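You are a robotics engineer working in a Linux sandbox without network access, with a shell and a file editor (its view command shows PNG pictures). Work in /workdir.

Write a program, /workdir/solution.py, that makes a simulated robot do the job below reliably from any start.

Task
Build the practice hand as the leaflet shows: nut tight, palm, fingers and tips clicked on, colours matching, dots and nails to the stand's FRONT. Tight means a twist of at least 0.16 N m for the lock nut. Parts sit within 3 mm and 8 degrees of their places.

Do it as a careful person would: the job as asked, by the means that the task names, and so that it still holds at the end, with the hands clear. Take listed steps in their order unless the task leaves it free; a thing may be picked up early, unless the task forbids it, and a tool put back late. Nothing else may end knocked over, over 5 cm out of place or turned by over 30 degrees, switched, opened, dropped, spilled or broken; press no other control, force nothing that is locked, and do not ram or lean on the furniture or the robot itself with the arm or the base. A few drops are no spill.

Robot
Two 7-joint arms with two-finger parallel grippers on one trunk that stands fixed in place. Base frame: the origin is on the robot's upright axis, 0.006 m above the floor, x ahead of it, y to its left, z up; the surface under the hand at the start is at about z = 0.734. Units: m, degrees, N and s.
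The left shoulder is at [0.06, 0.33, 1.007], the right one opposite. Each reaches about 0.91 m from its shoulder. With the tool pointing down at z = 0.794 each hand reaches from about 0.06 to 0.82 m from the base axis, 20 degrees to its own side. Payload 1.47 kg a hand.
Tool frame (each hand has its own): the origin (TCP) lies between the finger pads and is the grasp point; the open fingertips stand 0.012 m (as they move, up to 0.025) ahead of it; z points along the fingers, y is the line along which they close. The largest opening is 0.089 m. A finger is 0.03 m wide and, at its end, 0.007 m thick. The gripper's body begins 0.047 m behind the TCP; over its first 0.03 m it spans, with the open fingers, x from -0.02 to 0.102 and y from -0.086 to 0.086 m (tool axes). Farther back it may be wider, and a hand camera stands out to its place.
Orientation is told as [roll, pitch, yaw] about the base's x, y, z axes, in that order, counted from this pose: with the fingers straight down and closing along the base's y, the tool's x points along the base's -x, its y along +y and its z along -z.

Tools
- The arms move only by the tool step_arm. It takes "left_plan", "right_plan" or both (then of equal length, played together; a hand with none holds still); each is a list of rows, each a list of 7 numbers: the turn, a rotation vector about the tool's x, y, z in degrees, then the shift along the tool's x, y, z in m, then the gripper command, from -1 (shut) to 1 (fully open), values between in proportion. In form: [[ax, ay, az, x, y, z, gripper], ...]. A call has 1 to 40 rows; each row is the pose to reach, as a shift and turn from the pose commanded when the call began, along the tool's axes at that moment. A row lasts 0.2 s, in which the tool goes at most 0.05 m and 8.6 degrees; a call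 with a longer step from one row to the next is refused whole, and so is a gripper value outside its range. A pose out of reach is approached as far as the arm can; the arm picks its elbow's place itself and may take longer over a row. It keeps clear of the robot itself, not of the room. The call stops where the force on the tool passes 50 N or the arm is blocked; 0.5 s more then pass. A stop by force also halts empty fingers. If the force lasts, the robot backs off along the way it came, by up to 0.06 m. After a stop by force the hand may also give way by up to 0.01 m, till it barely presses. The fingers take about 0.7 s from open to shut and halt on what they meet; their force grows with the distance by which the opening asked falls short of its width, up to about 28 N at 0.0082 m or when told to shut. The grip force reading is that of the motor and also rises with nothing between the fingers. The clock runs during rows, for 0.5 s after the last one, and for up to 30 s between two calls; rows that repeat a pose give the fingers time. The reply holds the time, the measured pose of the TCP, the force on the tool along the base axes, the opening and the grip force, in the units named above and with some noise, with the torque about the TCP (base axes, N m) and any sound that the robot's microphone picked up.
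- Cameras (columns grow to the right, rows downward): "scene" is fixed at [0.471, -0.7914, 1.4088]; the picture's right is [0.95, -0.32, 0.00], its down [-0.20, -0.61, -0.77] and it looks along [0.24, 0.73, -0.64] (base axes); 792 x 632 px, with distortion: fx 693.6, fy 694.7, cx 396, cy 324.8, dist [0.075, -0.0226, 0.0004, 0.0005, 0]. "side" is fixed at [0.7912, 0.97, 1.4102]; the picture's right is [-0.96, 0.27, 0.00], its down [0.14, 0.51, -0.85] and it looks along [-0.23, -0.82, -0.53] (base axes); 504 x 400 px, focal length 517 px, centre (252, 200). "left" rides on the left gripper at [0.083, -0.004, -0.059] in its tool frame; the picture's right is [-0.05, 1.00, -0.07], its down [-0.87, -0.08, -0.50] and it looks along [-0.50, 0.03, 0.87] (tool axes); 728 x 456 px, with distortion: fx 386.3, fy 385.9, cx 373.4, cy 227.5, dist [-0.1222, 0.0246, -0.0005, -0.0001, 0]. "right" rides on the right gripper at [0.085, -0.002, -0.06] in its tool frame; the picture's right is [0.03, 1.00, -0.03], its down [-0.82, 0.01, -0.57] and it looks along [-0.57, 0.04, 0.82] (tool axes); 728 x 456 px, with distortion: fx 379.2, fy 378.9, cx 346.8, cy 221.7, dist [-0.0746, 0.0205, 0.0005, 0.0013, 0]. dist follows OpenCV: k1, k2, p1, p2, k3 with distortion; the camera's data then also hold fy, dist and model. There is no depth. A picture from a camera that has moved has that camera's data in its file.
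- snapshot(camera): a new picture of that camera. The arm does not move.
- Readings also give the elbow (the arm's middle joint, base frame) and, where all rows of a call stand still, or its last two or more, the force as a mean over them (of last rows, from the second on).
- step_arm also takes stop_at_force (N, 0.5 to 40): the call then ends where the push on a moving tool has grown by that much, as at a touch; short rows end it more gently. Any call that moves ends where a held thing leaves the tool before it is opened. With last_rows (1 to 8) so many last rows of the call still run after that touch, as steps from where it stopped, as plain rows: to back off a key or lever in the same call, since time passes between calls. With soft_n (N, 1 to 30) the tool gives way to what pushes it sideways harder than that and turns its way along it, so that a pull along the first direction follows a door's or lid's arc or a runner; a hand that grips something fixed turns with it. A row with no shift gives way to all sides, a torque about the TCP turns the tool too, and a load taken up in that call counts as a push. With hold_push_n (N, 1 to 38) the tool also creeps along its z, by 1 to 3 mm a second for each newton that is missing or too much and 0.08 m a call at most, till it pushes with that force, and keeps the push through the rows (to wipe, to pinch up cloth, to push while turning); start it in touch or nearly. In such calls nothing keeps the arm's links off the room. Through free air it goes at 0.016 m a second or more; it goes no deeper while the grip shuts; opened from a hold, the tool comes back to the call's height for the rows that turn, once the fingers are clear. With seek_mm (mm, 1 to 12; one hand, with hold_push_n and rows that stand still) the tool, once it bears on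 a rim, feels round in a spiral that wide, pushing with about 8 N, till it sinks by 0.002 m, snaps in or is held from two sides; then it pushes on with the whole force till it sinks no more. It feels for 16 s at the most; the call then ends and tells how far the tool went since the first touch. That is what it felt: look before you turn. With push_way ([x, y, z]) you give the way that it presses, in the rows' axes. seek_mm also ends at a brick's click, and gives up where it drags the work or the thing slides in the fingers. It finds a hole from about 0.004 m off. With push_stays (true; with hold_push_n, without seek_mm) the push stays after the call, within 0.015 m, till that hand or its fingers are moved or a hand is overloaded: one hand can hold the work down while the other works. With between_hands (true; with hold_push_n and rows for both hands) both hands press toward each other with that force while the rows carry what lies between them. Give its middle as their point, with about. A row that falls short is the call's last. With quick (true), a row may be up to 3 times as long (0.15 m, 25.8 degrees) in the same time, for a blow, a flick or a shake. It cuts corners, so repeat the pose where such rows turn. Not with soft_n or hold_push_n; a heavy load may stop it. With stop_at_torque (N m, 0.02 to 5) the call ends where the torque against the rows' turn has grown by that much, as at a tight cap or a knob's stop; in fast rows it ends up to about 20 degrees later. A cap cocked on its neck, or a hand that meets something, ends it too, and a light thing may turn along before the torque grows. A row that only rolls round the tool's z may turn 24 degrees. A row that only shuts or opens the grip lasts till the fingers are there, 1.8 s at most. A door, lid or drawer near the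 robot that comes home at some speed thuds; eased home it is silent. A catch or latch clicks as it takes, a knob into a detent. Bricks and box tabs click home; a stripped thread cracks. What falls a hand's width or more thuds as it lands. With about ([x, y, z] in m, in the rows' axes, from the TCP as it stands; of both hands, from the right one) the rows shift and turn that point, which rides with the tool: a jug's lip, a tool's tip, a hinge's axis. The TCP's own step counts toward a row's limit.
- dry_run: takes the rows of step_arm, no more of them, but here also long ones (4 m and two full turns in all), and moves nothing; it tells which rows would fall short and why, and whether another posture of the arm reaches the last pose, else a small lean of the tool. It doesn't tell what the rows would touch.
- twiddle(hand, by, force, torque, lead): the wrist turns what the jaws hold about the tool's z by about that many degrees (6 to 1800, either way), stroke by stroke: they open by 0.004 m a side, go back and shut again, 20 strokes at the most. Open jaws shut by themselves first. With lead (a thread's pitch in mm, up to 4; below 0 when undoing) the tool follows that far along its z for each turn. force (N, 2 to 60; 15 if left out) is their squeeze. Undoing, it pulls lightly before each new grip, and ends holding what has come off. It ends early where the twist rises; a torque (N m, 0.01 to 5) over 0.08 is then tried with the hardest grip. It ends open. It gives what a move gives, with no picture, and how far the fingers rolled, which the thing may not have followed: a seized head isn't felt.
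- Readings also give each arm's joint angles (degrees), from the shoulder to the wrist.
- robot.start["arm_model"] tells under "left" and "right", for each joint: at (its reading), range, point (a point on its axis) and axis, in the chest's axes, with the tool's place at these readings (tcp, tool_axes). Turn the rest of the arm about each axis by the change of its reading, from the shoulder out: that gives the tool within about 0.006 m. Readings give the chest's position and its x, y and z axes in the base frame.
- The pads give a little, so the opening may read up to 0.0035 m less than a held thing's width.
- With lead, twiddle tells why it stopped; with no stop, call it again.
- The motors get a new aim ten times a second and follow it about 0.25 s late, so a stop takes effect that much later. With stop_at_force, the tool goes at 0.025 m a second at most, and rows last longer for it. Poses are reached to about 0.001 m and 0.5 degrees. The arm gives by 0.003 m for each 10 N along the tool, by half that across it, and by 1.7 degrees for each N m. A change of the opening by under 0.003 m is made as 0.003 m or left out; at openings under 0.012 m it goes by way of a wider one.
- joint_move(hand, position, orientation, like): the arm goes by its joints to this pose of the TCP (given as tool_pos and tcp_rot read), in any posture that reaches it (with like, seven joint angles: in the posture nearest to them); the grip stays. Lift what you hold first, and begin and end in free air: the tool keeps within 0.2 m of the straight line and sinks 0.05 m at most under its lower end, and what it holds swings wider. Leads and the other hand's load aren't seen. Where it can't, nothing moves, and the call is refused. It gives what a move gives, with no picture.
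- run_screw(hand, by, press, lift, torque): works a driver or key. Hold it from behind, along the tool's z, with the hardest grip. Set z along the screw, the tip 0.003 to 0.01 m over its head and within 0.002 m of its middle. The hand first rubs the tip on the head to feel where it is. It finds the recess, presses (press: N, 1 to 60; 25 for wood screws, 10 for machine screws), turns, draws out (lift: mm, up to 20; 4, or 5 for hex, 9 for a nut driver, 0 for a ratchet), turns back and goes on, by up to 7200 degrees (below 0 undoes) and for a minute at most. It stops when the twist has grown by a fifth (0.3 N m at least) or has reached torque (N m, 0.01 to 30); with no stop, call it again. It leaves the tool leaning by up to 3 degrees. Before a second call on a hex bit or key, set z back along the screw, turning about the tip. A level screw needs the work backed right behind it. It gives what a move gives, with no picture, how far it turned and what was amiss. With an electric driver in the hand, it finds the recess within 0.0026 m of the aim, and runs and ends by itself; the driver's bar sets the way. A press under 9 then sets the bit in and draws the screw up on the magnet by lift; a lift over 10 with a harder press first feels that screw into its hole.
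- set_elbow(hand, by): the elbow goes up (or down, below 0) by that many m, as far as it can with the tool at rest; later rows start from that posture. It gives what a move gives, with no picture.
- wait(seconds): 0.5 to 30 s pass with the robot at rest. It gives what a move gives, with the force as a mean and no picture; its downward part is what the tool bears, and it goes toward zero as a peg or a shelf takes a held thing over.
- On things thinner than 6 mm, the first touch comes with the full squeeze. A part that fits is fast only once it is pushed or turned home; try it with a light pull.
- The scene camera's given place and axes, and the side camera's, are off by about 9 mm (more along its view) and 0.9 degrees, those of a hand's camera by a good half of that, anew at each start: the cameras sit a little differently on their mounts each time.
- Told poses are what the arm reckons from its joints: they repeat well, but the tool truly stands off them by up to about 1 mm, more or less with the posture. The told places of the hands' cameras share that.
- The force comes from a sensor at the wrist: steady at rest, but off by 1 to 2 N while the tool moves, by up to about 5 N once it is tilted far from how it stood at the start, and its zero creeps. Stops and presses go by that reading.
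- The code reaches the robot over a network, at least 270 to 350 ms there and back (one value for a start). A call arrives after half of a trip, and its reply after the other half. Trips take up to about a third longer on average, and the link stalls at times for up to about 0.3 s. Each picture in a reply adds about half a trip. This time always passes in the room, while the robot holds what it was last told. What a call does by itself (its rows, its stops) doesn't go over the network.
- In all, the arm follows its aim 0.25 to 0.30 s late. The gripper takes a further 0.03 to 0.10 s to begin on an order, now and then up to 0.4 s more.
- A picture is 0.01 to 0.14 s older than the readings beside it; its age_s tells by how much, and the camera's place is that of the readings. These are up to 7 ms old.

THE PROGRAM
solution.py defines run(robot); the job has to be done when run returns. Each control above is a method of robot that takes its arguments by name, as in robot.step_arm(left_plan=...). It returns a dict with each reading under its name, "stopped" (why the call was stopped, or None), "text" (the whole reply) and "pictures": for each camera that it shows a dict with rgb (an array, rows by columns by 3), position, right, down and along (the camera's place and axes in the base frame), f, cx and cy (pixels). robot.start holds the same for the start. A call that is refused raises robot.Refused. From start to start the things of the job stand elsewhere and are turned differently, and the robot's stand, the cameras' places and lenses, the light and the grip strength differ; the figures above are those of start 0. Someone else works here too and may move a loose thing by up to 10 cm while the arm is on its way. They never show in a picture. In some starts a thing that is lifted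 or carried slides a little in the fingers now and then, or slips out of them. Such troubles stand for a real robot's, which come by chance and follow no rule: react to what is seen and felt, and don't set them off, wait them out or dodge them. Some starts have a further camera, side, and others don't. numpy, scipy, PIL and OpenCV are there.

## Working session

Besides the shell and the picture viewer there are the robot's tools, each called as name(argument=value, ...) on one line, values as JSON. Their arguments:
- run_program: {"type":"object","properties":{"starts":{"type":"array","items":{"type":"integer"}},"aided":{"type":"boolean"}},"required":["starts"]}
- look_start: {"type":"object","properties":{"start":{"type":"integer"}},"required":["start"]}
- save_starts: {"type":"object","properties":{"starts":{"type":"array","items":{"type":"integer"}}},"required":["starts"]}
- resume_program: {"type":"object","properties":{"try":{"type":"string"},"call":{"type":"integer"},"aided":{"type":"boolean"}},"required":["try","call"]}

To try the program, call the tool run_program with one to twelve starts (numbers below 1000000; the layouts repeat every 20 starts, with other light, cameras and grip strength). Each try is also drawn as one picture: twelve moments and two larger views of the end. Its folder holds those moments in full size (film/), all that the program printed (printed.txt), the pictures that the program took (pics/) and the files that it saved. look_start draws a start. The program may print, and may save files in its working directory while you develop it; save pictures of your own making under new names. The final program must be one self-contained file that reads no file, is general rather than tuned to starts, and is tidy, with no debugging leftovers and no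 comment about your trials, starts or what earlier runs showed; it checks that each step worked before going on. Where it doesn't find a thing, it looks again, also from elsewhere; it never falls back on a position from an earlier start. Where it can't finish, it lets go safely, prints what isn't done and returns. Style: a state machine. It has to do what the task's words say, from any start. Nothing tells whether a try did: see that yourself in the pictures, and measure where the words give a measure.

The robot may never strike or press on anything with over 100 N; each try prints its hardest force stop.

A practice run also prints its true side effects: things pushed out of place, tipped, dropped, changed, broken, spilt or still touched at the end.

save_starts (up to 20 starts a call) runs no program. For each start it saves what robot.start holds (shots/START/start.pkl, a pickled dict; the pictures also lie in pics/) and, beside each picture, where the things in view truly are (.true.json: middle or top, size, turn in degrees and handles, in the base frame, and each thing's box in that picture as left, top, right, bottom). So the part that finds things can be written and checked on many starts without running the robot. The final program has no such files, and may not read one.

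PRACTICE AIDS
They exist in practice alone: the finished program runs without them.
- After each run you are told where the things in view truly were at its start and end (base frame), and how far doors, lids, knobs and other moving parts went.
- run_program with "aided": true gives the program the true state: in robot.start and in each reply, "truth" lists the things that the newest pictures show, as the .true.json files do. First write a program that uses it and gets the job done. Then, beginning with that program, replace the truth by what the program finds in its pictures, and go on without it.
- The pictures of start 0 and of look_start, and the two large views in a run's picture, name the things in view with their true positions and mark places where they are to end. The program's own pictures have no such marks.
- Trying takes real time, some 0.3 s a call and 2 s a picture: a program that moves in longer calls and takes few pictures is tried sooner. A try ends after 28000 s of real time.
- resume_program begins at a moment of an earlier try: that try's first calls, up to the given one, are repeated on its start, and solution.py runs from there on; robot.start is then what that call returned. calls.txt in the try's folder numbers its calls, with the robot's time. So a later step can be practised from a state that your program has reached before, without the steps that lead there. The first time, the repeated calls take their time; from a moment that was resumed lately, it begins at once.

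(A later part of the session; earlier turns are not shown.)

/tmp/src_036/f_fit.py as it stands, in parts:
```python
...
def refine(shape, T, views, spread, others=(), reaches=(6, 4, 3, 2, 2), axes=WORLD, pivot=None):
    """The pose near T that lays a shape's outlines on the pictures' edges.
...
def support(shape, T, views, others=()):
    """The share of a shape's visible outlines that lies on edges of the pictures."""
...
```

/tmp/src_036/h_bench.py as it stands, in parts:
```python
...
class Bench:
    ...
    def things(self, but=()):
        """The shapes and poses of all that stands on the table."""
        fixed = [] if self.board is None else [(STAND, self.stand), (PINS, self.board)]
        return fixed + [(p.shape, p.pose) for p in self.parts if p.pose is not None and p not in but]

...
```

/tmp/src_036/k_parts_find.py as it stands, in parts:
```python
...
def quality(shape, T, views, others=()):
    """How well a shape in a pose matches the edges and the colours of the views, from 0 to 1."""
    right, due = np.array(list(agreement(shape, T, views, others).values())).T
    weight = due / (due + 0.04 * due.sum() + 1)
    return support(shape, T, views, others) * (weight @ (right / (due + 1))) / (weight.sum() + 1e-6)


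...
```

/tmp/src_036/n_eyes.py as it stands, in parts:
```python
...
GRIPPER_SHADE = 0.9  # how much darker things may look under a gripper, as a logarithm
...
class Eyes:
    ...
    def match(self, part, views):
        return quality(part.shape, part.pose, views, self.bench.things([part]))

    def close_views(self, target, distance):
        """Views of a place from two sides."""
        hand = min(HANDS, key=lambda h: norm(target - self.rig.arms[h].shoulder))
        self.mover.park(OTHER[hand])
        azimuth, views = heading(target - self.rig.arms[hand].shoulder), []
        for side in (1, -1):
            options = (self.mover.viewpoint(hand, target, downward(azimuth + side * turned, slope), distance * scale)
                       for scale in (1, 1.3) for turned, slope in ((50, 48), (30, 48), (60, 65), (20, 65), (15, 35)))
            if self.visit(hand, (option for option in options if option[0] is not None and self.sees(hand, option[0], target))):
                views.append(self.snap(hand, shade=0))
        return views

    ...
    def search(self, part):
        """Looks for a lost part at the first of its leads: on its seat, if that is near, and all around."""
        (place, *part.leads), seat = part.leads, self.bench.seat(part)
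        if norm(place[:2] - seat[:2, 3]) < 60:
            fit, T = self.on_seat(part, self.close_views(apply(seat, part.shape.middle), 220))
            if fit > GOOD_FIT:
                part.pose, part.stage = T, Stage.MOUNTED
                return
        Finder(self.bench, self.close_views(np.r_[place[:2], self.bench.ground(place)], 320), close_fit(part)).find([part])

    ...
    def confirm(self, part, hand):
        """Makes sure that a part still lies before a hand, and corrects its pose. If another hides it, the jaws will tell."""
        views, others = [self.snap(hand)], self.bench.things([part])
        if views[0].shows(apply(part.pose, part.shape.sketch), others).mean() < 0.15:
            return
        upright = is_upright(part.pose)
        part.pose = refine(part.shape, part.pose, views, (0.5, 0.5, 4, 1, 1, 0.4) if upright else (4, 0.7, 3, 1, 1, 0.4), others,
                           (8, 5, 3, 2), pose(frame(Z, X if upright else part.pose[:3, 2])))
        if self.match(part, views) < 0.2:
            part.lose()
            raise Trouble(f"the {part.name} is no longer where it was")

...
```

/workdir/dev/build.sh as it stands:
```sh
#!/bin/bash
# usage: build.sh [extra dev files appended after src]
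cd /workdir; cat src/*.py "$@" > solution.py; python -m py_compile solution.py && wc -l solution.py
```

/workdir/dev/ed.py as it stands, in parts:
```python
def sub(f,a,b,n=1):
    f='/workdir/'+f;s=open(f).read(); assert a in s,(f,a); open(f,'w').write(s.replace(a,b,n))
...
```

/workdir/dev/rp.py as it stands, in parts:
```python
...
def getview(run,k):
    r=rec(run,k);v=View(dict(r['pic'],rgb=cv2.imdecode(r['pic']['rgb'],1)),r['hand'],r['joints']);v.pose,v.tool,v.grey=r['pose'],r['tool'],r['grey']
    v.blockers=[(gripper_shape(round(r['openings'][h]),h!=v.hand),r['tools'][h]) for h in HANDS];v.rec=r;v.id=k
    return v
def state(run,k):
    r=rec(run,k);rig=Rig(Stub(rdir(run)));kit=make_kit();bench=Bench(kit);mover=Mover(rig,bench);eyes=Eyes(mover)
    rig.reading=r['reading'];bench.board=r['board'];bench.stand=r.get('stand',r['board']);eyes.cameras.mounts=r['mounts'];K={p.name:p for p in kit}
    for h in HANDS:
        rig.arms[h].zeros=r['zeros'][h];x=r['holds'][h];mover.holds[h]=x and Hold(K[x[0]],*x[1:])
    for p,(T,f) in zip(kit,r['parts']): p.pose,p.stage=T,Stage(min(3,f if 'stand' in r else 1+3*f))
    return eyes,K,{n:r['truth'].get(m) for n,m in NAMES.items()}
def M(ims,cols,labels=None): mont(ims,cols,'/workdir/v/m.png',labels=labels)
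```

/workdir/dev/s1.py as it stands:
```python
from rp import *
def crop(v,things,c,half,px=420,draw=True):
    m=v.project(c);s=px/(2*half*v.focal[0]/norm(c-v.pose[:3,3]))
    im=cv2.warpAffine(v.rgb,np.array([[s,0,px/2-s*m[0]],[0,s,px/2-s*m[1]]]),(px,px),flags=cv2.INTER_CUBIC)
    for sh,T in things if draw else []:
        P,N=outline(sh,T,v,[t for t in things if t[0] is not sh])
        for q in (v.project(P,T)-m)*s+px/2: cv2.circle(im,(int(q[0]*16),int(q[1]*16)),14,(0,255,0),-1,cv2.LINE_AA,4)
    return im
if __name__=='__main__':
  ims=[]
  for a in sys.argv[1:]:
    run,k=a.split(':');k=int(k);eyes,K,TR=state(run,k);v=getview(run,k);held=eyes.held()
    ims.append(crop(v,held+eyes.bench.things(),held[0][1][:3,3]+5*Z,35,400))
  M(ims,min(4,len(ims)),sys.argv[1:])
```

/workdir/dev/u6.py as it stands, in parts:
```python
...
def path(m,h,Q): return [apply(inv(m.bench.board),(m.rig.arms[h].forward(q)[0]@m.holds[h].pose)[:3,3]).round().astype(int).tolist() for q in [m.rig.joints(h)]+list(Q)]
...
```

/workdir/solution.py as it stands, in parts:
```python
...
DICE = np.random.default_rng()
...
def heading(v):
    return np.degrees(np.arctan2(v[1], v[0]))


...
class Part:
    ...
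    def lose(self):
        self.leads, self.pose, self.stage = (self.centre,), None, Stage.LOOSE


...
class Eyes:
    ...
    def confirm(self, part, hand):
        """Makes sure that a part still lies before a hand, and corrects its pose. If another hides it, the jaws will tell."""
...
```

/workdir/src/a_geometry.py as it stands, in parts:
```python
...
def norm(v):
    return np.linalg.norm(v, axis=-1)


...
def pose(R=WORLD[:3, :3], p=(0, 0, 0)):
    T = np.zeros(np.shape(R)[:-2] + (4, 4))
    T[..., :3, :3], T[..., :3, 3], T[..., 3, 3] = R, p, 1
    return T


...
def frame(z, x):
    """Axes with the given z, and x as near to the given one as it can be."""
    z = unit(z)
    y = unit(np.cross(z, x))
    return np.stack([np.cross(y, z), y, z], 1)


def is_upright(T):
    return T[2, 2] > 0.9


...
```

```bash
cd /workdir && cat src/j_find.py | sed -n 1,95p; grep -n "def quality" -B32 -A16 src/k_parts_find.py; cd dev; python3 - <<'E'
from s1 import *
ims=[getview('35_718',k).rgb for k in (83,88,115)]+[cv2.imread(f'/workdir/runs/036_start818/pics/{k}_left.png')[...,::-1] for k in ('102','108','138')]
M(ims,3,['718:83','718:88','718:115','818:102','818:108','818:138'])
E
```

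```text
# ---------------------------------------------------------------- finding the stand

YAWS = np.arange(-180, 180, 0.5)


def grid(xs, ys, z=0.0):
    return np.stack(np.meshgrid(xs, ys, [z]), -1)[:, :, 0].astype(float)


def colours_at(view, points):
    """The colours that a view has at points, and which of them it really shows."""
    pixels = view.project(points)
    at = np.clip(pixels, 0, view.size - 1).astype(int)
    return view.sample(pixels), view.inside(pixels) & view.free[at[..., 1], at[..., 0]]


def dark_discs(views):
    """Likely places of the stand's foot: a dull dark disc within a duller, brighter ring."""
    radius = norm(grid(*[np.arange(-100, 101, 5)] * 2))
    masks = [m.astype(np.float32) / m.sum() for m in ((radius > 30) & (radius < 57), (radius > 68) & (radius < 95))]
    places = np.array([grid(np.arange(350, 1050, 5), np.arange(-600, 700, 5), z) for z in range(730, 795, 8)])
    total, count = np.zeros(places.shape[:3]), np.full(places.shape[:3], 2.0)
    for view, (k, level) in itertools.product(views, enumerate(places)):
        colours, shown = colours_at(view, level)
        light = np.log(colours + 0.05)
        disc, around = (cv2.filter2D(np.dstack([value * shown, shown]), -1, mask)
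                        for value, mask in zip((light.max(-1), np.minimum(light.min(-1), 0.2)), masks))
        weight = np.minimum(disc[..., 1], around[..., 1]) > 0.7
        total[k] += weight * (around[..., 0] / (around[..., 1] + 1e-3) - disc[..., 0] / (disc[..., 1] + 1e-3))
        count[k] += weight
    merit = total / count
    peaks = merit == ndimage.maximum_filter(merit, (19, 21, 21))
    peaks[:, [0, -1]] = peaks[:, :, [0, -1]] = False
    return places[peaks][np.argsort(-merit[peaks])[:8]] - 9 * Z


def lettering(views, foot):
    """For each of the YAWS of the stand, how much the views show of the word FRONT where it would then be."""
    word = np.zeros(len(YAWS))
    for view in views:
        colours, shown = colours_at(view, foot + box(range(-18, 19), (-48, -45, -42), (FOOT_TOP,)) @ rot(2, -YAWS))
        word += abs(np.diff(colours[..., 1].reshape(len(YAWS), -1, 3), axis=1)).mean((1, 2)) * shown.all(1)
    return word


def facing(views, built, stand, others=()):
    """The stand's pose, turned to where the views show the word FRONT, if it can be read in them."""
    ink = cv2.putText(np.zeros((80, 220), np.uint8), "FRONT", (10, 60), cv2.FONT_HERSHEY_SIMPLEX, 2, 255, 7)
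    x, y, width, height = cv2.boundingRect(ink)
    ink = np.pad(cv2.resize(ink[y:y + height, x:x + width], (40, 9), interpolation=cv2.INTER_AREA), 2).ravel()
    word = grid(np.arange(-21.5, 22), np.arange(-37, -50, -1), FOOT_TOP).reshape(-1, 3)
    merit = np.zeros(len(YAWS))
    for view in views:
        foot = refine(built, stand, [view], (0, 0, 0, 3, 3, 0), others, (8, 5, 3, 2))[:3, 3]
        colours, shown = colours_at(view, foot + word @ rot(2, -YAWS))
        light = colours[..., 1] - colours[..., 1].mean(1, keepdims=True)
        merit += np.maximum(unit(light) @ unit(ink - ink.mean()) - 0.55, 0) * shown.all(1)
    return pose(rot(2, YAWS[merit.argmax()]), stand[:3, 3]) if merit.any() else stand


def board_yaw(views, foot):
    """The turn at which the board's rim best follows the pictures, with the word FRONT ahead of the rod."""
    xs, ys = np.arange(-360, 361, 30), np.arange(-110, 131, 30)
    rim = np.array([np.r_[box(xs, np.add(BOARD_Y, (-d, d)), (0,)), box(np.add(BOARD_X, (-d, d)), ys, (0,))] for d in (-9, 9)])
    merit, word = np.zeros(len(YAWS)), lettering(views, foot)
    for view in views:
        colours, shown = colours_at(view, foot + np.einsum("aij,bkj->abki", rot(2, YAWS), rim))
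        merit += (np.minimum(norm((colours[:, 0] - colours[:, 1]) @ CONTRAST), 0.3) * shown.all(1)).sum(1)
    return YAWS[np.argmax(merit * (word >= np.roll(word, len(YAWS) // 2)))]


def find_board(views):
    """The pose of the board, with its origin under the stand's rod, or None."""
    for foot in dark_discs(views):
        T = refine(STAND, shift(foot), views, (0, 0, 0, 9, 9, 9), reaches=(12, 8, 5))
        T = pose(rot(2, board_yaw(views, T[:3, 3])), T[:3, 3])
        T = refine(BOARD, T, views, (0, 0, 2, 5, 5, 5), reaches=(8, 5, 3, 2, 2))
        if min(support(BOARD, T, views), support(STAND, T, views)) > 0.35:
            return T
    return None


def find_stand(views, built, last):
    """The pose of the stand, with what is built on it, after it has left its last pose; or None."""
    for foot in dark_discs(views):
        T = refine(STAND, pose(last[:3, :3], [*foot[:2], last[2, 3]]), views, (0, 0, 0, 9, 9, 0), reaches=(12, 8, 5, 3))
        T = facing(views, STAND, T)
        fits = [refine(built, T @ pose(rot(2, turned)), views, (0, 0, 3, 2, 2, 0), reaches=(6, 3, 2))
                for turned in ((0, -12, 12, -24, 24) if built.marks else (0,))]
        merit, T = max(((support(built, T, views), T) for T in fits), key=itemgetter(0))
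        if merit > 0.3:
            return T
    return None


22-    pixels = view.project(grid(np.linspace(*BOARD_X, 40), np.linspace(*BOARD_Y, 15)), board)
23-    for cell in np.stack([pixels[:-1, :-1], pixels[1:, :-1], pixels[1:, 1:], pixels[:-1, 1:]], 2).reshape(-1, 4, 2):
24-        if view.inside(cell, -150).all():
25-            cv2.fillConvexPoly(on_board, cell.astype(np.int32), 1)
26-    table = (within(norm(view.tones[..., :2] - [red - green, blue - green]), 0, 0.04, 0.08)
27-             * within(view.tones[..., 2] - red, -9, 0.1, 0.25))
28-    grey = within(norm(view.tones[..., :2]), 0, 0.04, 0.05) * within(view.tones[..., 2], -0.2, 0.15, 0.15)
29-    return np.where(cv2.erode(on_board, None), grey, np.maximum(table, grey))
30-
31-
32-def spot_pixels(shape, colour, poses, view):
33-    """Where a shape's spots of one colour show in a view for each pose, and the area that each shows."""
34-    points, normals, seen = shape.spots[colour]
35-    R, p = poses[:, :3, :3], poses[:, None, :3, 3]
36-    eye = unit(((view.pose[:3, 3] - p) @ R)[:, 0] - shape.middle)
37-    areas = np.maximum(eye @ normals.T - 0.15 * norm(normals), 0) * seen[(eye @ BEARINGS.T).argmax(1)]
38-    return view.project(points @ R.transpose(0, 2, 1) + p), areas
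39-
40-
41-def agreement(shape, T, views, others=()):
42-    """For each colour of a shape: the area that the views show in this colour, and the area that they should."""
43-    tally = {colour: np.zeros(2) for colour in shape.spots}
44-    for view, colour in itertools.product(views, shape.spots):
45-        (pixels,), (areas,) = spot_pixels(shape, colour, T[None], view)
46-        shown = view.shows(apply(T, shape.spots[colour][0]), others)
47-        u, v = pixels[shown].round().astype(int).T
48-        areas = areas[shown] * (view.focal[0] / norm(T[:3, 3] - view.pose[:3, 3])) ** 2
49-        like = likeness(colour, view.tones[v, u], view.shade)
50-        tally[colour] += areas @ like, areas @ np.maximum(like, view.legible(colour)[v, u])
51-    return tally
52-
53-
54:def quality(shape, T, views, others=()):
55-    """How well a shape in a pose matches the edges and the colours of the views, from 0 to 1."""
56-    right, due = np.array(list(agreement(shape, T, views, others).values())).T
57-    weight = due / (due + 0.04 * due.sum() + 1)
58-    return support(shape, T, views, others) * (weight @ (right / (due + 1))) / (weight.sum() + 1e-6)
59-
60-
61-def set_roll(shape, T, views, others, trust=0.0):
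62-    """A finger's pose with its turn about its own axis set right, by its outlines and by where its dot shows or doesn't."""
63-    def merit(fit):
64-        seen, due = agreement(shape, fit, views, others)[shape.marks[0].colour]
65-        return support(shape, fit, views, others) + 0.25 * (2 * seen - due) / (due + 15) + trust * fit[:3, 0] @ T[:3, 0]
66-    return max((refine(shape, T @ pose(rot(2, roll)), views, (1, 1, 12, 1, 1, 1), others, (4, 3, 2, 2), T)
67-                for roll in range(0, 360, 20)), key=merit)
68-
69-
70-def views_of(views, point, most=5):
```

View /workdir/v/m.png

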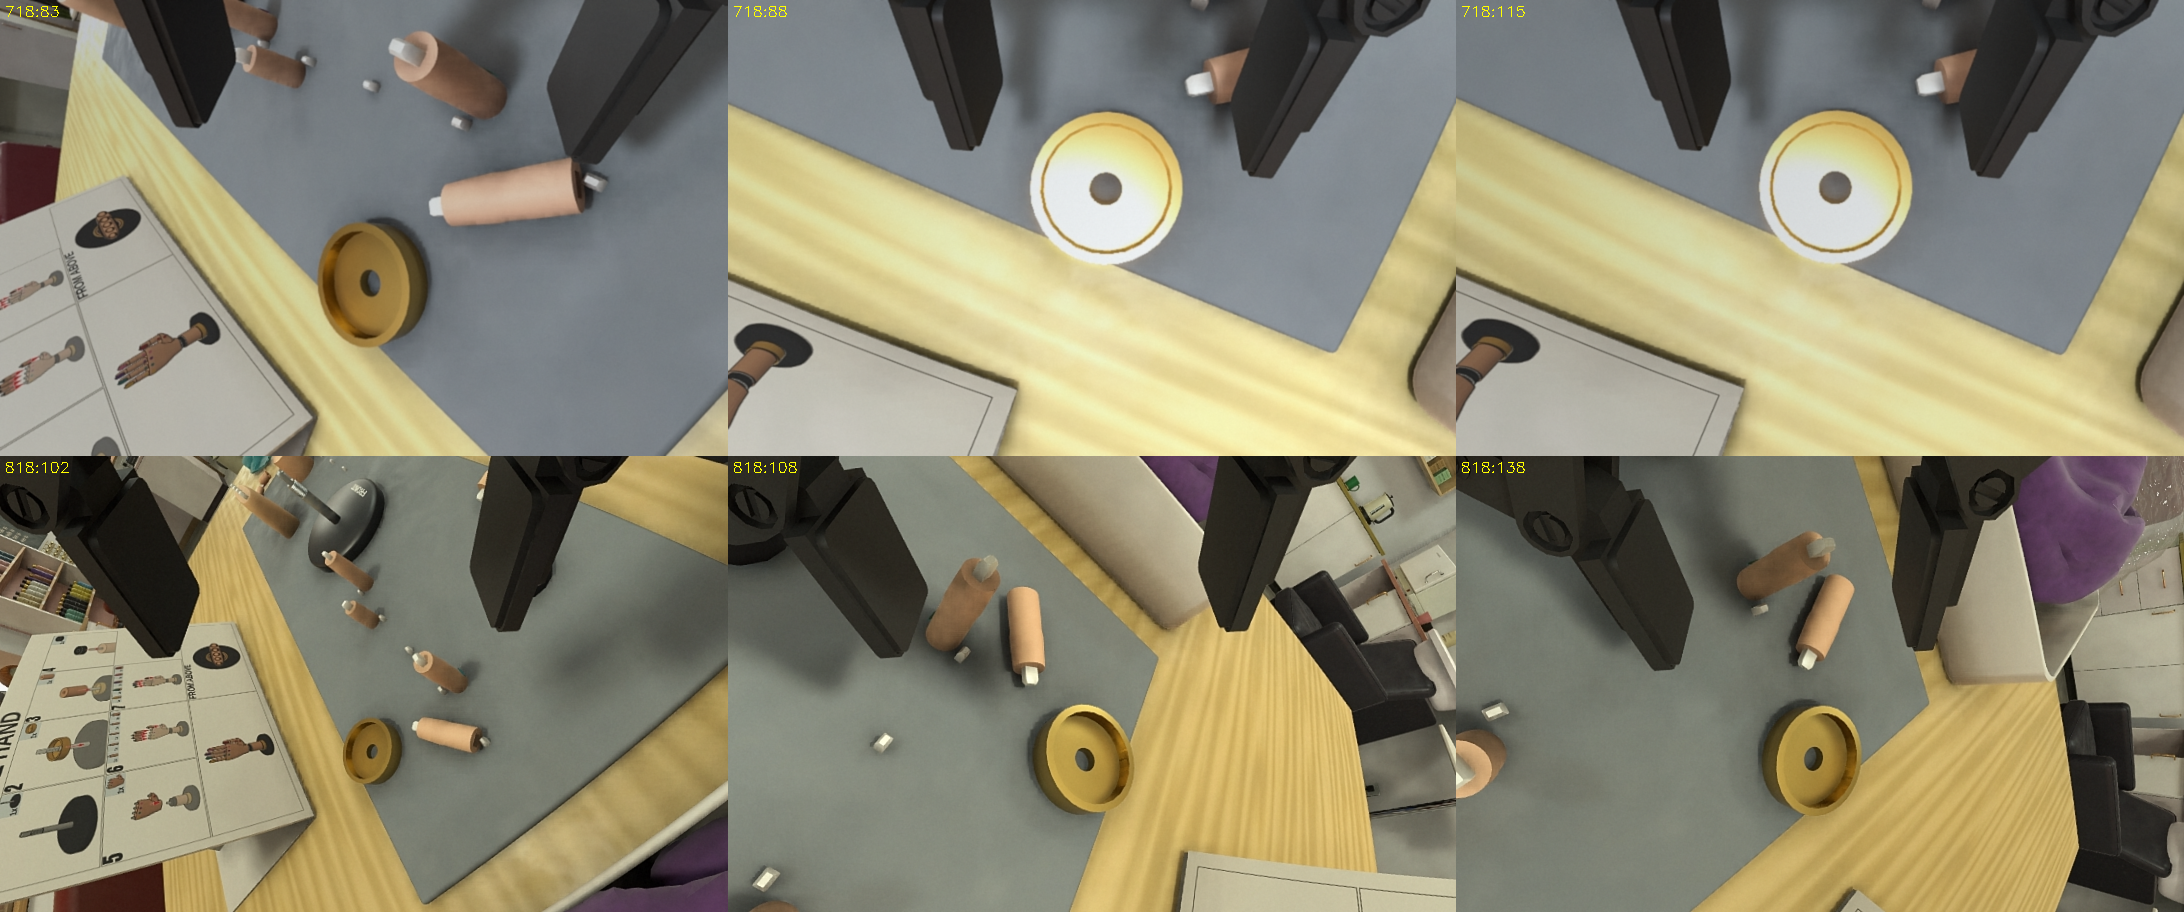

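```bash
cd /workdir/dev; cat > u8.py <<'E'
from s1 import *
import re
for r in sorted(glob.glob('/workdir/runs/0[23][0-9]_*')):
    if int(r.split('/')[-1][:3])<28 or not os.path.exists(r+'/log.txt'): continue
    for l in open(r+'/log.txt'):
        m=re.match(r'!! pick \[(.*?)\] n(\d+): .*no longer',l)
        if m and os.path.exists(f'{r}/v{int(m[2]):04d}.pkl'):
            k=int(m[2]);eyes,K,TR=state(r,k);v=getview(r,k);v.shade=GRIPPER_SHADE;p=K[m[1]];others=eyes.bench.things([p]);up=is_upright(p.pose)
            T=refine(p.shape,p.pose,[v],(0.5,0.5,4,1,1,0.4) if up else (4,0.7,3,1,1,0.4),others,(8,5,3,2),pose(frame(Z,X if up else p.pose[:3,2])))
            t=TR[m[1]]
            print(r[-12:],k,m[1],'support %.2f q %.2f'%(support(p.shape,T,[v],others),quality(p.shape,T,[v],others)),t and round(norm(np.array(t['centre'])*1e3-p.centre)))
E
timeout 400 python3 u8.py; python3 - <<'E'
from s1 import *
ims=[cv2.imread(f'/workdir/runs/036_start818/pics/{k}_left.png')[...,::-1] for k in ('120','151')]
M(ims,2,['818:120','818:151'])
print(ims[0][130:260:12,320:450:16].reshape(11,-1))
E
```

```text
028_start305 382 thumb finger support 0.00 q 0.00 75
028_start318 248 nut support 0.00 q 0.00 64
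029_start403 137 collar support 0.00 q 0.00 97
029_start413 205 nut support 0.00 q 0.00 81
029_start414 387 thumb finger support 0.00 q 0.00 2
029_start414 417 thumb finger support 0.00 q 0.00 2
029_start414 447 thumb finger support 0.49 q 0.15 2
029_start414 477 thumb finger support 0.00 q 0.00 2
029_start414 508 thumb finger support 0.53 q 0.09 2
029_start414 540 thumb finger support 0.00 q 0.00 2
029_start417 670 little finger support 0.00 q 0.00 70
031_start512 330 palm support 0.03 q 0.02 52
031_start516 933 thumb tip support 0.00 q 0.00 47
031_start518 89 collar support 0.88 q 0.12 1
034_start600 901 thumb tip support 0.00 q 0.00 62
034_start604 1011 middle tip support 0.00 q 0.00 75
034_start605 389 thumb finger support 0.00 q 0.00 75
034_start607 893 thumb tip support 0.00 q 0.00 60
034_start609 826 thumb tip support 0.00 q 0.00 72
034_start610 421 thumb finger support 0.01 q 0.00 80
034_start611 495 thumb finger support 0.01 q 0.00 58
035_start707 898 thumb tip support 0.00 q 0.00 None
035_start708 794 thumb tip support 0.00 q 0.00 None
035_start717 147 sleeve support 0.02 q 0.02 None
035_start718 88 collar support 0.95 q 0.15 None
[[186 161 100 183 158  95 189 163 100 197 170 107 197 173 109 201 176 113 193 168 103 184 161  97 183 159  96]
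 [182 159  97 184 161 101 179 155  92 179 153  88 186 161  96 194 170 108 191 164 101 192 166 101 195 170 104]
 [177 158  99 181 157 101 185 161 101 176 153  91 179 156  95 181 155  90 183 158  93 192 166 101 197 170 104]
 [120 120 106 114 108  88 184 162 104 189 164  92 189 162  90 176 149  79 176 148  84 183 160  94 190 166  99]
 [119 116 101 128 118  92 240 243 238 250 241 212 181 162 115 242 244 239 171 144  72 171 147  86 183 158  94]
 [115 111  92 244 246 242 243 243 227 243 246 241 242 243 239 242 244 229 246 245 233 122 106  67 155 133  76]
 [119 109  83 250 241 205 244 245 241 243 245 239 241 244 238 242 244 240 242 246 214 243 246 240 119 120 106]
 [241 246 226 243 245 239 241 244 239 241 243 238 242 245 240 242 243 238 243 244 239 224 211 169 115 114  99]
 [245 246 207 242 247 233 243 245 241 116  96  56 115  90  44 243 244 240 242 245 235 141 114  40 112 107  92]
 [244 244 177 241 244 212 240 244 229 112  96  69 111 100  77 240 243 229 244 246 221 228 203 123 111 108  95]
 [241 238 145 241 245 172 241 244 201 243 246 214 244 245 216 241 244 206 241 245 184 141 101  24 107 107  96]]
```

View /workdir/v/m.png

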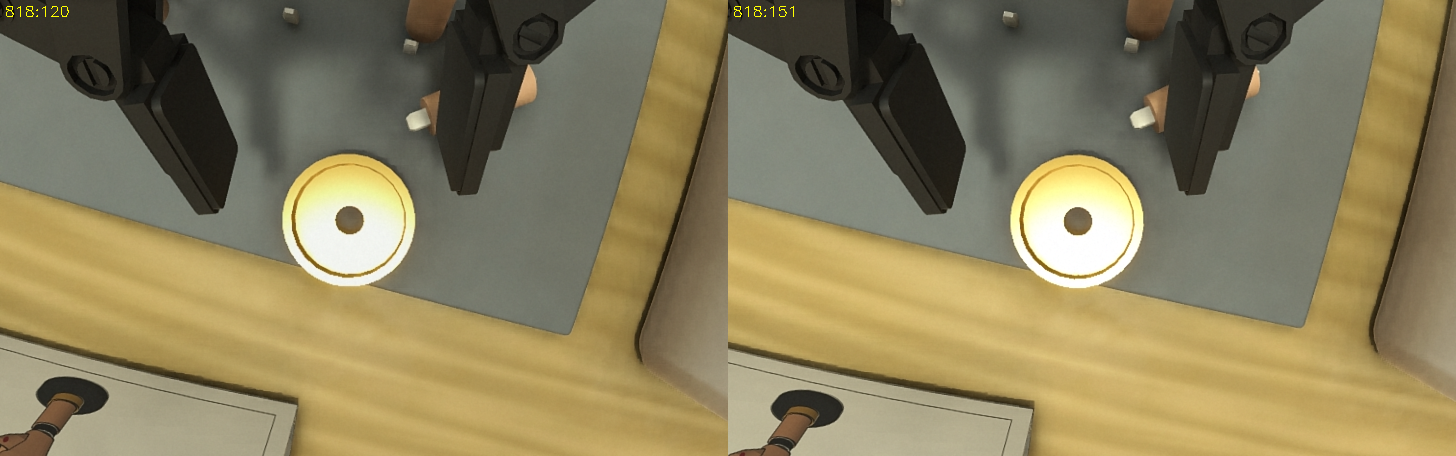

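```bash
cd /workdir/dev && python3 - <<'E'
from ed import *
f='src/n_eyes.py'
sub(f,'''        """Makes sure that a part still lies before a hand, and corrects its pose. If another hides it, the jaws will tell."""''',
'''        """Makes sure that a part still lies before a hand, and corrects its pose. If another hides it, the jaws will tell.

        Only its outlines count, since from above a glint may take its colour away.
        """''')
sub(f,"        if self.match(part, views) < 0.2:\n            part.lose()","        if support(part.shape, part.pose, views, others) < 0.2:\n            part.lose()")
sub(f,'''    def close_views(self, target, distance):
        """Views of a place from two sides."""''','''    def close_views(self, part, target, distance):
        """Views of a part's place from two sides, which vary after setbacks."""''')
sub(f,"        azimuth, views = heading(target - self.rig.arms[hand].shoulder), []\n","        azimuth, views = heading(target - self.rig.arms[hand].shoulder) + DICE.uniform(-25, 25) * (part.setbacks > 2), []\n")
sub(f,"self.close_views(","self.close_views(part, ",99)
E
cd /workdir; grep -n "close_views" src/*.py; dev/build.sh; awk 'length>140' solution.py; head -5 runs/036_start816/calls.txt | cut -c1-250; cat runs/036_start816/printed.txt; sed -n 70,229p src/k_parts_find.py
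```

```text
src/n_eyes.py:110:    def close_views(self, part, target, distance):
src/n_eyes.py:133:            fit, T = self.on_seat(part, self.close_views(part, apply(seat, part.shape.middle), 220))
src/n_eyes.py:137:        Finder(self.bench, self.close_views(part, np.r_[place[:2], self.bench.ground(place)], 320), close_fit(part)).find([part])
src/n_eyes.py:142:        views = self.close_views(part, place, 160 + part.shape.radius)
src/n_eyes.py:262:            fit, T = self.on_seat(part, self.close_views(part, part.centre, 220))
2661 solution.py
1 1.6 s joint_move
2 3.3 s joint_move
3 5.0 s joint_move
4 6.7 s joint_move
5 8.2 s joint_move
pick: the little finger doesn't come up
locate: the little finger is not where it seemed to be
The practice hand is built.
def views_of(views, point, most=5):
    """The nearest of the views that show a point."""
    shown = [view for view in views if view.shows(point[None], margin=3)[0] and view.inside(view.project(point), 12)]
    return sorted(shown, key=lambda view: norm(view.pose[:3, 3] - point))[:most]


class Finder:
    """Looks for parts that rest on the board or the table, in a set of views."""

    def __init__(self, bench, views, least=GOOD_FIT):
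        self.bench, self.views, self.least = bench, views, least
        self.things, self.maps = [], {}
        self.plain = {view: plainness(view, bench.board).astype(np.float16) for view in views}

    def evidence(self, view, colour):
        """What each pixel says for (up to 1) or against (down to -1) something new of a colour."""
        if (view, colour) not in self.maps:
            like, plain = likeness(colour, view.tones), self.plain[view].astype(np.float32)
            if colour not in STRESS:
                patches = ndimage.label(like > 0.2)[0]
                like *= np.bincount(patches.ravel())[patches] < LARGEST_NAIL
            evidence = like * (1 - 0.95 * plain) - (1 - like) * (0.4 + 0.4 * plain) * view.legible(colour)
            known = [thing for thing in self.things if thing[0] is not STAND or colour in ("black", "hole")]
            evidence[view.covered(known, 1) > 0] = -0.05
            evidence[~view.free] = evidence[[0, -1]] = evidence[:, [0, -1]] = 0
            self.maps[view, colour] = evidence.astype(np.float16)
        return self.maps[view, colour]

    def lookup(self, view, colour, pixels):
        u, v = (np.clip(pixels[..., k] + 0.5, 0, view.size[k] - 1).astype(np.int32) for k in (0, 1))
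        return self.evidence(view, colour)[v, u].astype(np.float32)

    def clues(self, colour, heights, blur, most):
        """The places on the ground over which the views agree on seeing a colour."""
        places = apply(self.bench.board, grid(np.arange(*WORK_X, 2), np.arange(*WORK_Y, 2)))
        places[..., 2] = self.bench.ground(places)
        merit = np.full(places.shape[:2], -1.0)
        for height in heights:
            total, count = 0, 0.7
            for view in self.views:
                said = self.lookup(view, colour, view.project(places + height * Z))
                weight = (said != 0) * np.minimum((350 / norm(places - view.pose[:3, 3])) ** 3, 1.5)
                total, count = total + weight * np.maximum(said, -0.15), count + weight
            merit = np.maximum(merit, ndimage.gaussian_filter(total / count, blur / 2))
        peaks = (merit == ndimage.maximum_filter(merit, 11 + int(blur))) & (merit > 0.06)
        return list(places[peaks][np.argsort(-merit[peaks])[:most]])

    def guesses(self, shape, place):
        """Unlike resting poses near a place, each with the area that speaks for it and that area's share."""
        yaws = np.arange(0, 360, 15)
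        turns = np.vstack([rot(2, yaws if shape.keyed or tilt == 90 else [0]) @ rot(0, tilt) @ rot(2, roll)
                           for tilt, roll in (*shape.rests, *shape.perches)])
        poses = pose(turns, place - turns @ shape.middle * [1, 1, 0] - (turns[:, 2] @ shape.corners.T).min(1)[:, None] * Z)
        steps = grid(*[np.linspace(-1, 1, 9)] * 2).reshape(-1, 3)
        steps = steps[norm(steps) < 1.1] * (9 + 0.25 * shape.radius)
        merit, ideal = np.zeros((len(poses), len(steps))), np.ones(len(poses))
        views = views_of(self.views, place + 10 * Z, 4)
        for view, colour in itertools.product(views, shape.spots):
            pixels, areas = spot_pixels(shape, colour, poses, view)
            which, spot = np.nonzero(areas)
            moves = (view.project(place + steps + 10 * Z) - view.project(place + 10 * Z)).astype(np.float32)
            said = self.lookup(view, colour, pixels[which, spot, None].astype(np.float32) + moves)
            shares = csr_matrix((areas[which, spot], (which, np.arange(len(which)))), (len(poses), len(which)))
            merit += STRESS.get(colour, 4) / len(views) * (shares @ said)
            ideal += STRESS.get(colour, 4) / len(views) * (shares @ (said[:, len(steps) // 2] != 0))
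        poses[:, :3, 3] += steps[merit.argmax(1)]
        merit, kept = merit.max(1), []
        share = merit / ideal
        for k in np.argsort(-merit / np.sqrt(ideal)):
            alike = (poses[k, :3, :3] * poses[kept, :3, :3]).sum(1)[:, 0 if shape is PALM else 2:].min(1)
            if (alike < (0.3 if share.max() > 0.5 else 0.8)).all():
                kept.append(k)
        return [(merit[k], share[k], poses[k]) for k in kept]

    def leanings(self, shape, T):
        """A guess as it is and, where it lies across the board's edge, also leaning on that."""
        yield T
        corners = apply(T, shape.corners)
        ground = self.bench.ground(corners)
        if np.ptp(ground) > 0:
            slope = np.linalg.lstsq(corners[:, :2] - corners[:, :2].mean(0), ground - ground.mean())[0]
            T = about(turn_onto(Z, np.r_[-unit(slope) * min(norm(slope), 0.25), 1]), corners.mean(0)) @ T
            corners = apply(T, shape.corners)
        gap = (corners[:, 2] - self.bench.ground(corners)).min()
        if np.ptp(ground) > 0 or abs(gap) > 2:
            yield shift(-gap * Z) @ T

    def polish(self, shape, T):
        """A guess fitted to the edges, and its quality; that is less if it doesn't then rest on the ground."""
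        views = views_of(self.views, apply(T, shape.middle))
        spread, reach = (7, 7, 12, 4, 4, 3), 2 + shape.radius // 6
        if shape in (PALM, SLEEVE):
            T = refine(shape, T, views[:3], (0, 0, 12, 6, 6, 0), self.things, (2 * reach, 1.5 * reach, reach))
        T = refine(shape, T, views[:3], spread, self.things, (reach, 1 + reach // 2))
        if quality(shape, T, views[:3], self.things) < 0.5 * GOOD_FIT:
            return 0, T
        fits = [refine(shape, T @ pose(rot(2, roll)), views, spread, self.things, (4, 3, 2)) for roll in (0, 180)[:1 + (shape is PALM)]]
        fit, T = max(((quality(shape, T, views, self.things), T) for T in fits), key=itemgetter(0))
        points = apply(T, shape.cloud)
        return fit / (1 + ((points[:, 2] - self.bench.ground(points)).min() / 7) ** 2), T

    def places_for(self, parts):
        shape = parts[0].shape
        if parts[0].parent is None:
            return self.clues(shape.solids[0].colour, (10,) if shape.height < 20 else (20, 40), 12, 4)
        places = self.clues("skin", (9,), 4, len(parts) + 4)
        for part in parts:
            for solid in part.shape.solids:
                if solid.colour not in STRESS:
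                    places += [p for p in self.clues(solid.colour, (3, 9, 15), 1.5, 3)
                               if all(norm(p - known) > 17 for known in places)]
        return places

    def candidates(self, parts, place, hint):
        """The fitted poses that some parts may have at a place, each with the part's number and the quality.

        A hint is the pose that the first part is thought to have.
        """
        guesses = [self.guesses(part.shape, place) for part in parts]
        top_merit, top_share = np.max([guess[:2] for found in guesses for guess in found], 0)
        for row, (part, found) in enumerate(zip(parts, guesses)):
            starts = [T for merit, share, guess in found if merit >= 0.4 * top_merit and share >= max(0.72 * top_share - 0.05, 0.03)
                      for T in self.leanings(part.shape, guess)]
            if hint is not None and part.is_tip == parts[0].is_tip:
                starts.append(hint)
            yield from ((row, *self.polish(part.shape, T)) for T in starts)

    def assign(self, parts, places=None, hint=None):
        """Gives each of some similar parts the pose that suits it best, no two in one place."""
        self.things, self.maps = self.bench.things(), {}
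        heaps, table = [], {}
        for place in places or self.places_for(parts):
            for row, fit, T in self.candidates(parts, place, hint):
                centre = apply(T, parts[row].shape.middle)[:2]
                heap = next((k for k, known in enumerate(heaps) if norm(known - centre) < 15), len(heaps))
                if fit > table.get((row, heap), (self.least,))[0]:
                    heaps[heap:heap + 1], table[row, heap] = [centre], (fit, T)
        fits = np.array([[table.get((row, heap), (0,))[0] for heap in range(len(heaps))] for row in range(len(parts))])
        for (row, heap), (fit, T) in table.items():
            if hint is not None and parts[row].is_finger and fit > 0.7 * fits.max():
                table[row, heap] = self.polish(parts[row].shape, set_roll(parts[row].shape, T, self.views, self.things))
                fits[row, heap] = table[row, heap][0]
        for row, heap in zip(*linear_sum_assignment(-fits ** 2)):
            if fits[row, heap]:
                parts[row].pose = table[row, heap][1]

    def find(self, parts):
        """Finds what it can of the parts: the large ones first, then the small ones, then those that others distracted from."""
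        groups = [[part] for shape in (PALM, SLEEVE, COLLAR, NUT) for part in parts if part.shape is shape]
        groups.append([part for part in parts if part.parent])
        for group in groups * min(len(parts), 2):
            if missing := [part for part in group if part.pose is None]:
                self.assign(missing)

    def leads(self, part):
        """The places that are most worth a closer look for a part that was not found."""
        self.things, self.maps = self.bench.things(), {}
        return tuple(self.places_for([part]))
```

```bash
cd /workdir/dev; cat > u9.py <<'E'
from s1 import *
import re
n=0;worst=[]
for r in sorted(glob.glob('/workdir/runs/03[145]_*')):
    last=None
    for l in open(r+'/log.txt'):
        if m:=re.match(r'  (\d+) snap',l): last=int(m[1])
        m=re.match(r'!! pick \[(.*?)\] n\d+: .*no longer',l) or (r.split('/')[-1][:3]=='035' and re.match(r'confirm \(\d+s\) (.*?) q',l))
        if m:
            eyes,K,TR=state(r,last);v=getview(r,last);eyes.snap=lambda h:v
            try: eyes.confirm(K[m[1]],v.hand);ok=True
            except Trouble: ok=False
            n+=1
            if l[0]=='!' or not ok: print(r[-12:],last,m[1],'was',l[0]!='!','now',ok)
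print(n)
eyes,K,TR=state('35_718',83);got=[]
eyes.mover.park=lambda h:None;eyes.visit=lambda h,o:any(True for _ in o);eyes.snap=lambda h,shade:1
for p in K.values():
    p.setbacks=3;print(p.name,[len(eyes.close_views(p,p.centre,160+p.shape.radius)) for _ in range(4)],end='; ')
E
timeout 500 python3 u9.py; cd ..; dev/build.sh; python3 -c "import solution" && cp -r src /tmp/src_037 && cp solution.py /tmp/solution_037.py && md5sum solution.py
```

```text
031_start512 330 palm was False now False
031_start516 933 thumb tip was False now False
031_start518 89 collar was False now True
034_start600 901 thumb tip was False now False
034_start604 1011 middle tip was False now False
034_start605 389 thumb finger was False now False
034_start607 893 thumb tip was False now False
034_start609 826 thumb tip was False now False
034_start610 421 thumb finger was False now False
034_start611 495 thumb finger was False now False
035_start707 898 thumb tip was False now False
035_start708 794 thumb tip was False now False
035_start717 147 sleeve was False now False
035_start718 88 collar was False now True
282
collar [2, 2, 2, 2]; sleeve [2, 2, 2, 2]; nut [2, 2, 2, 2]; palm [2, 2, 2, 2]; thumb finger [2, 2, 2, 2]; index finger [2, 2, 2, 2]; middle finger [2, 2, 2, 2]; ring finger [2, 2, 2, 2]; little finger [2, 2, 2, 2]; thumb tip [2, 2, 2, 2]; index tip [2, 2, 2, 2]; middle tip [2, 2, 2, 2]; ring tip [2, 2, 2, 2]; little tip [2, 2, 2, 2]; 2661 solution.py
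db0e4e85952910b74fe1105ba64d3a55  solution.py
```

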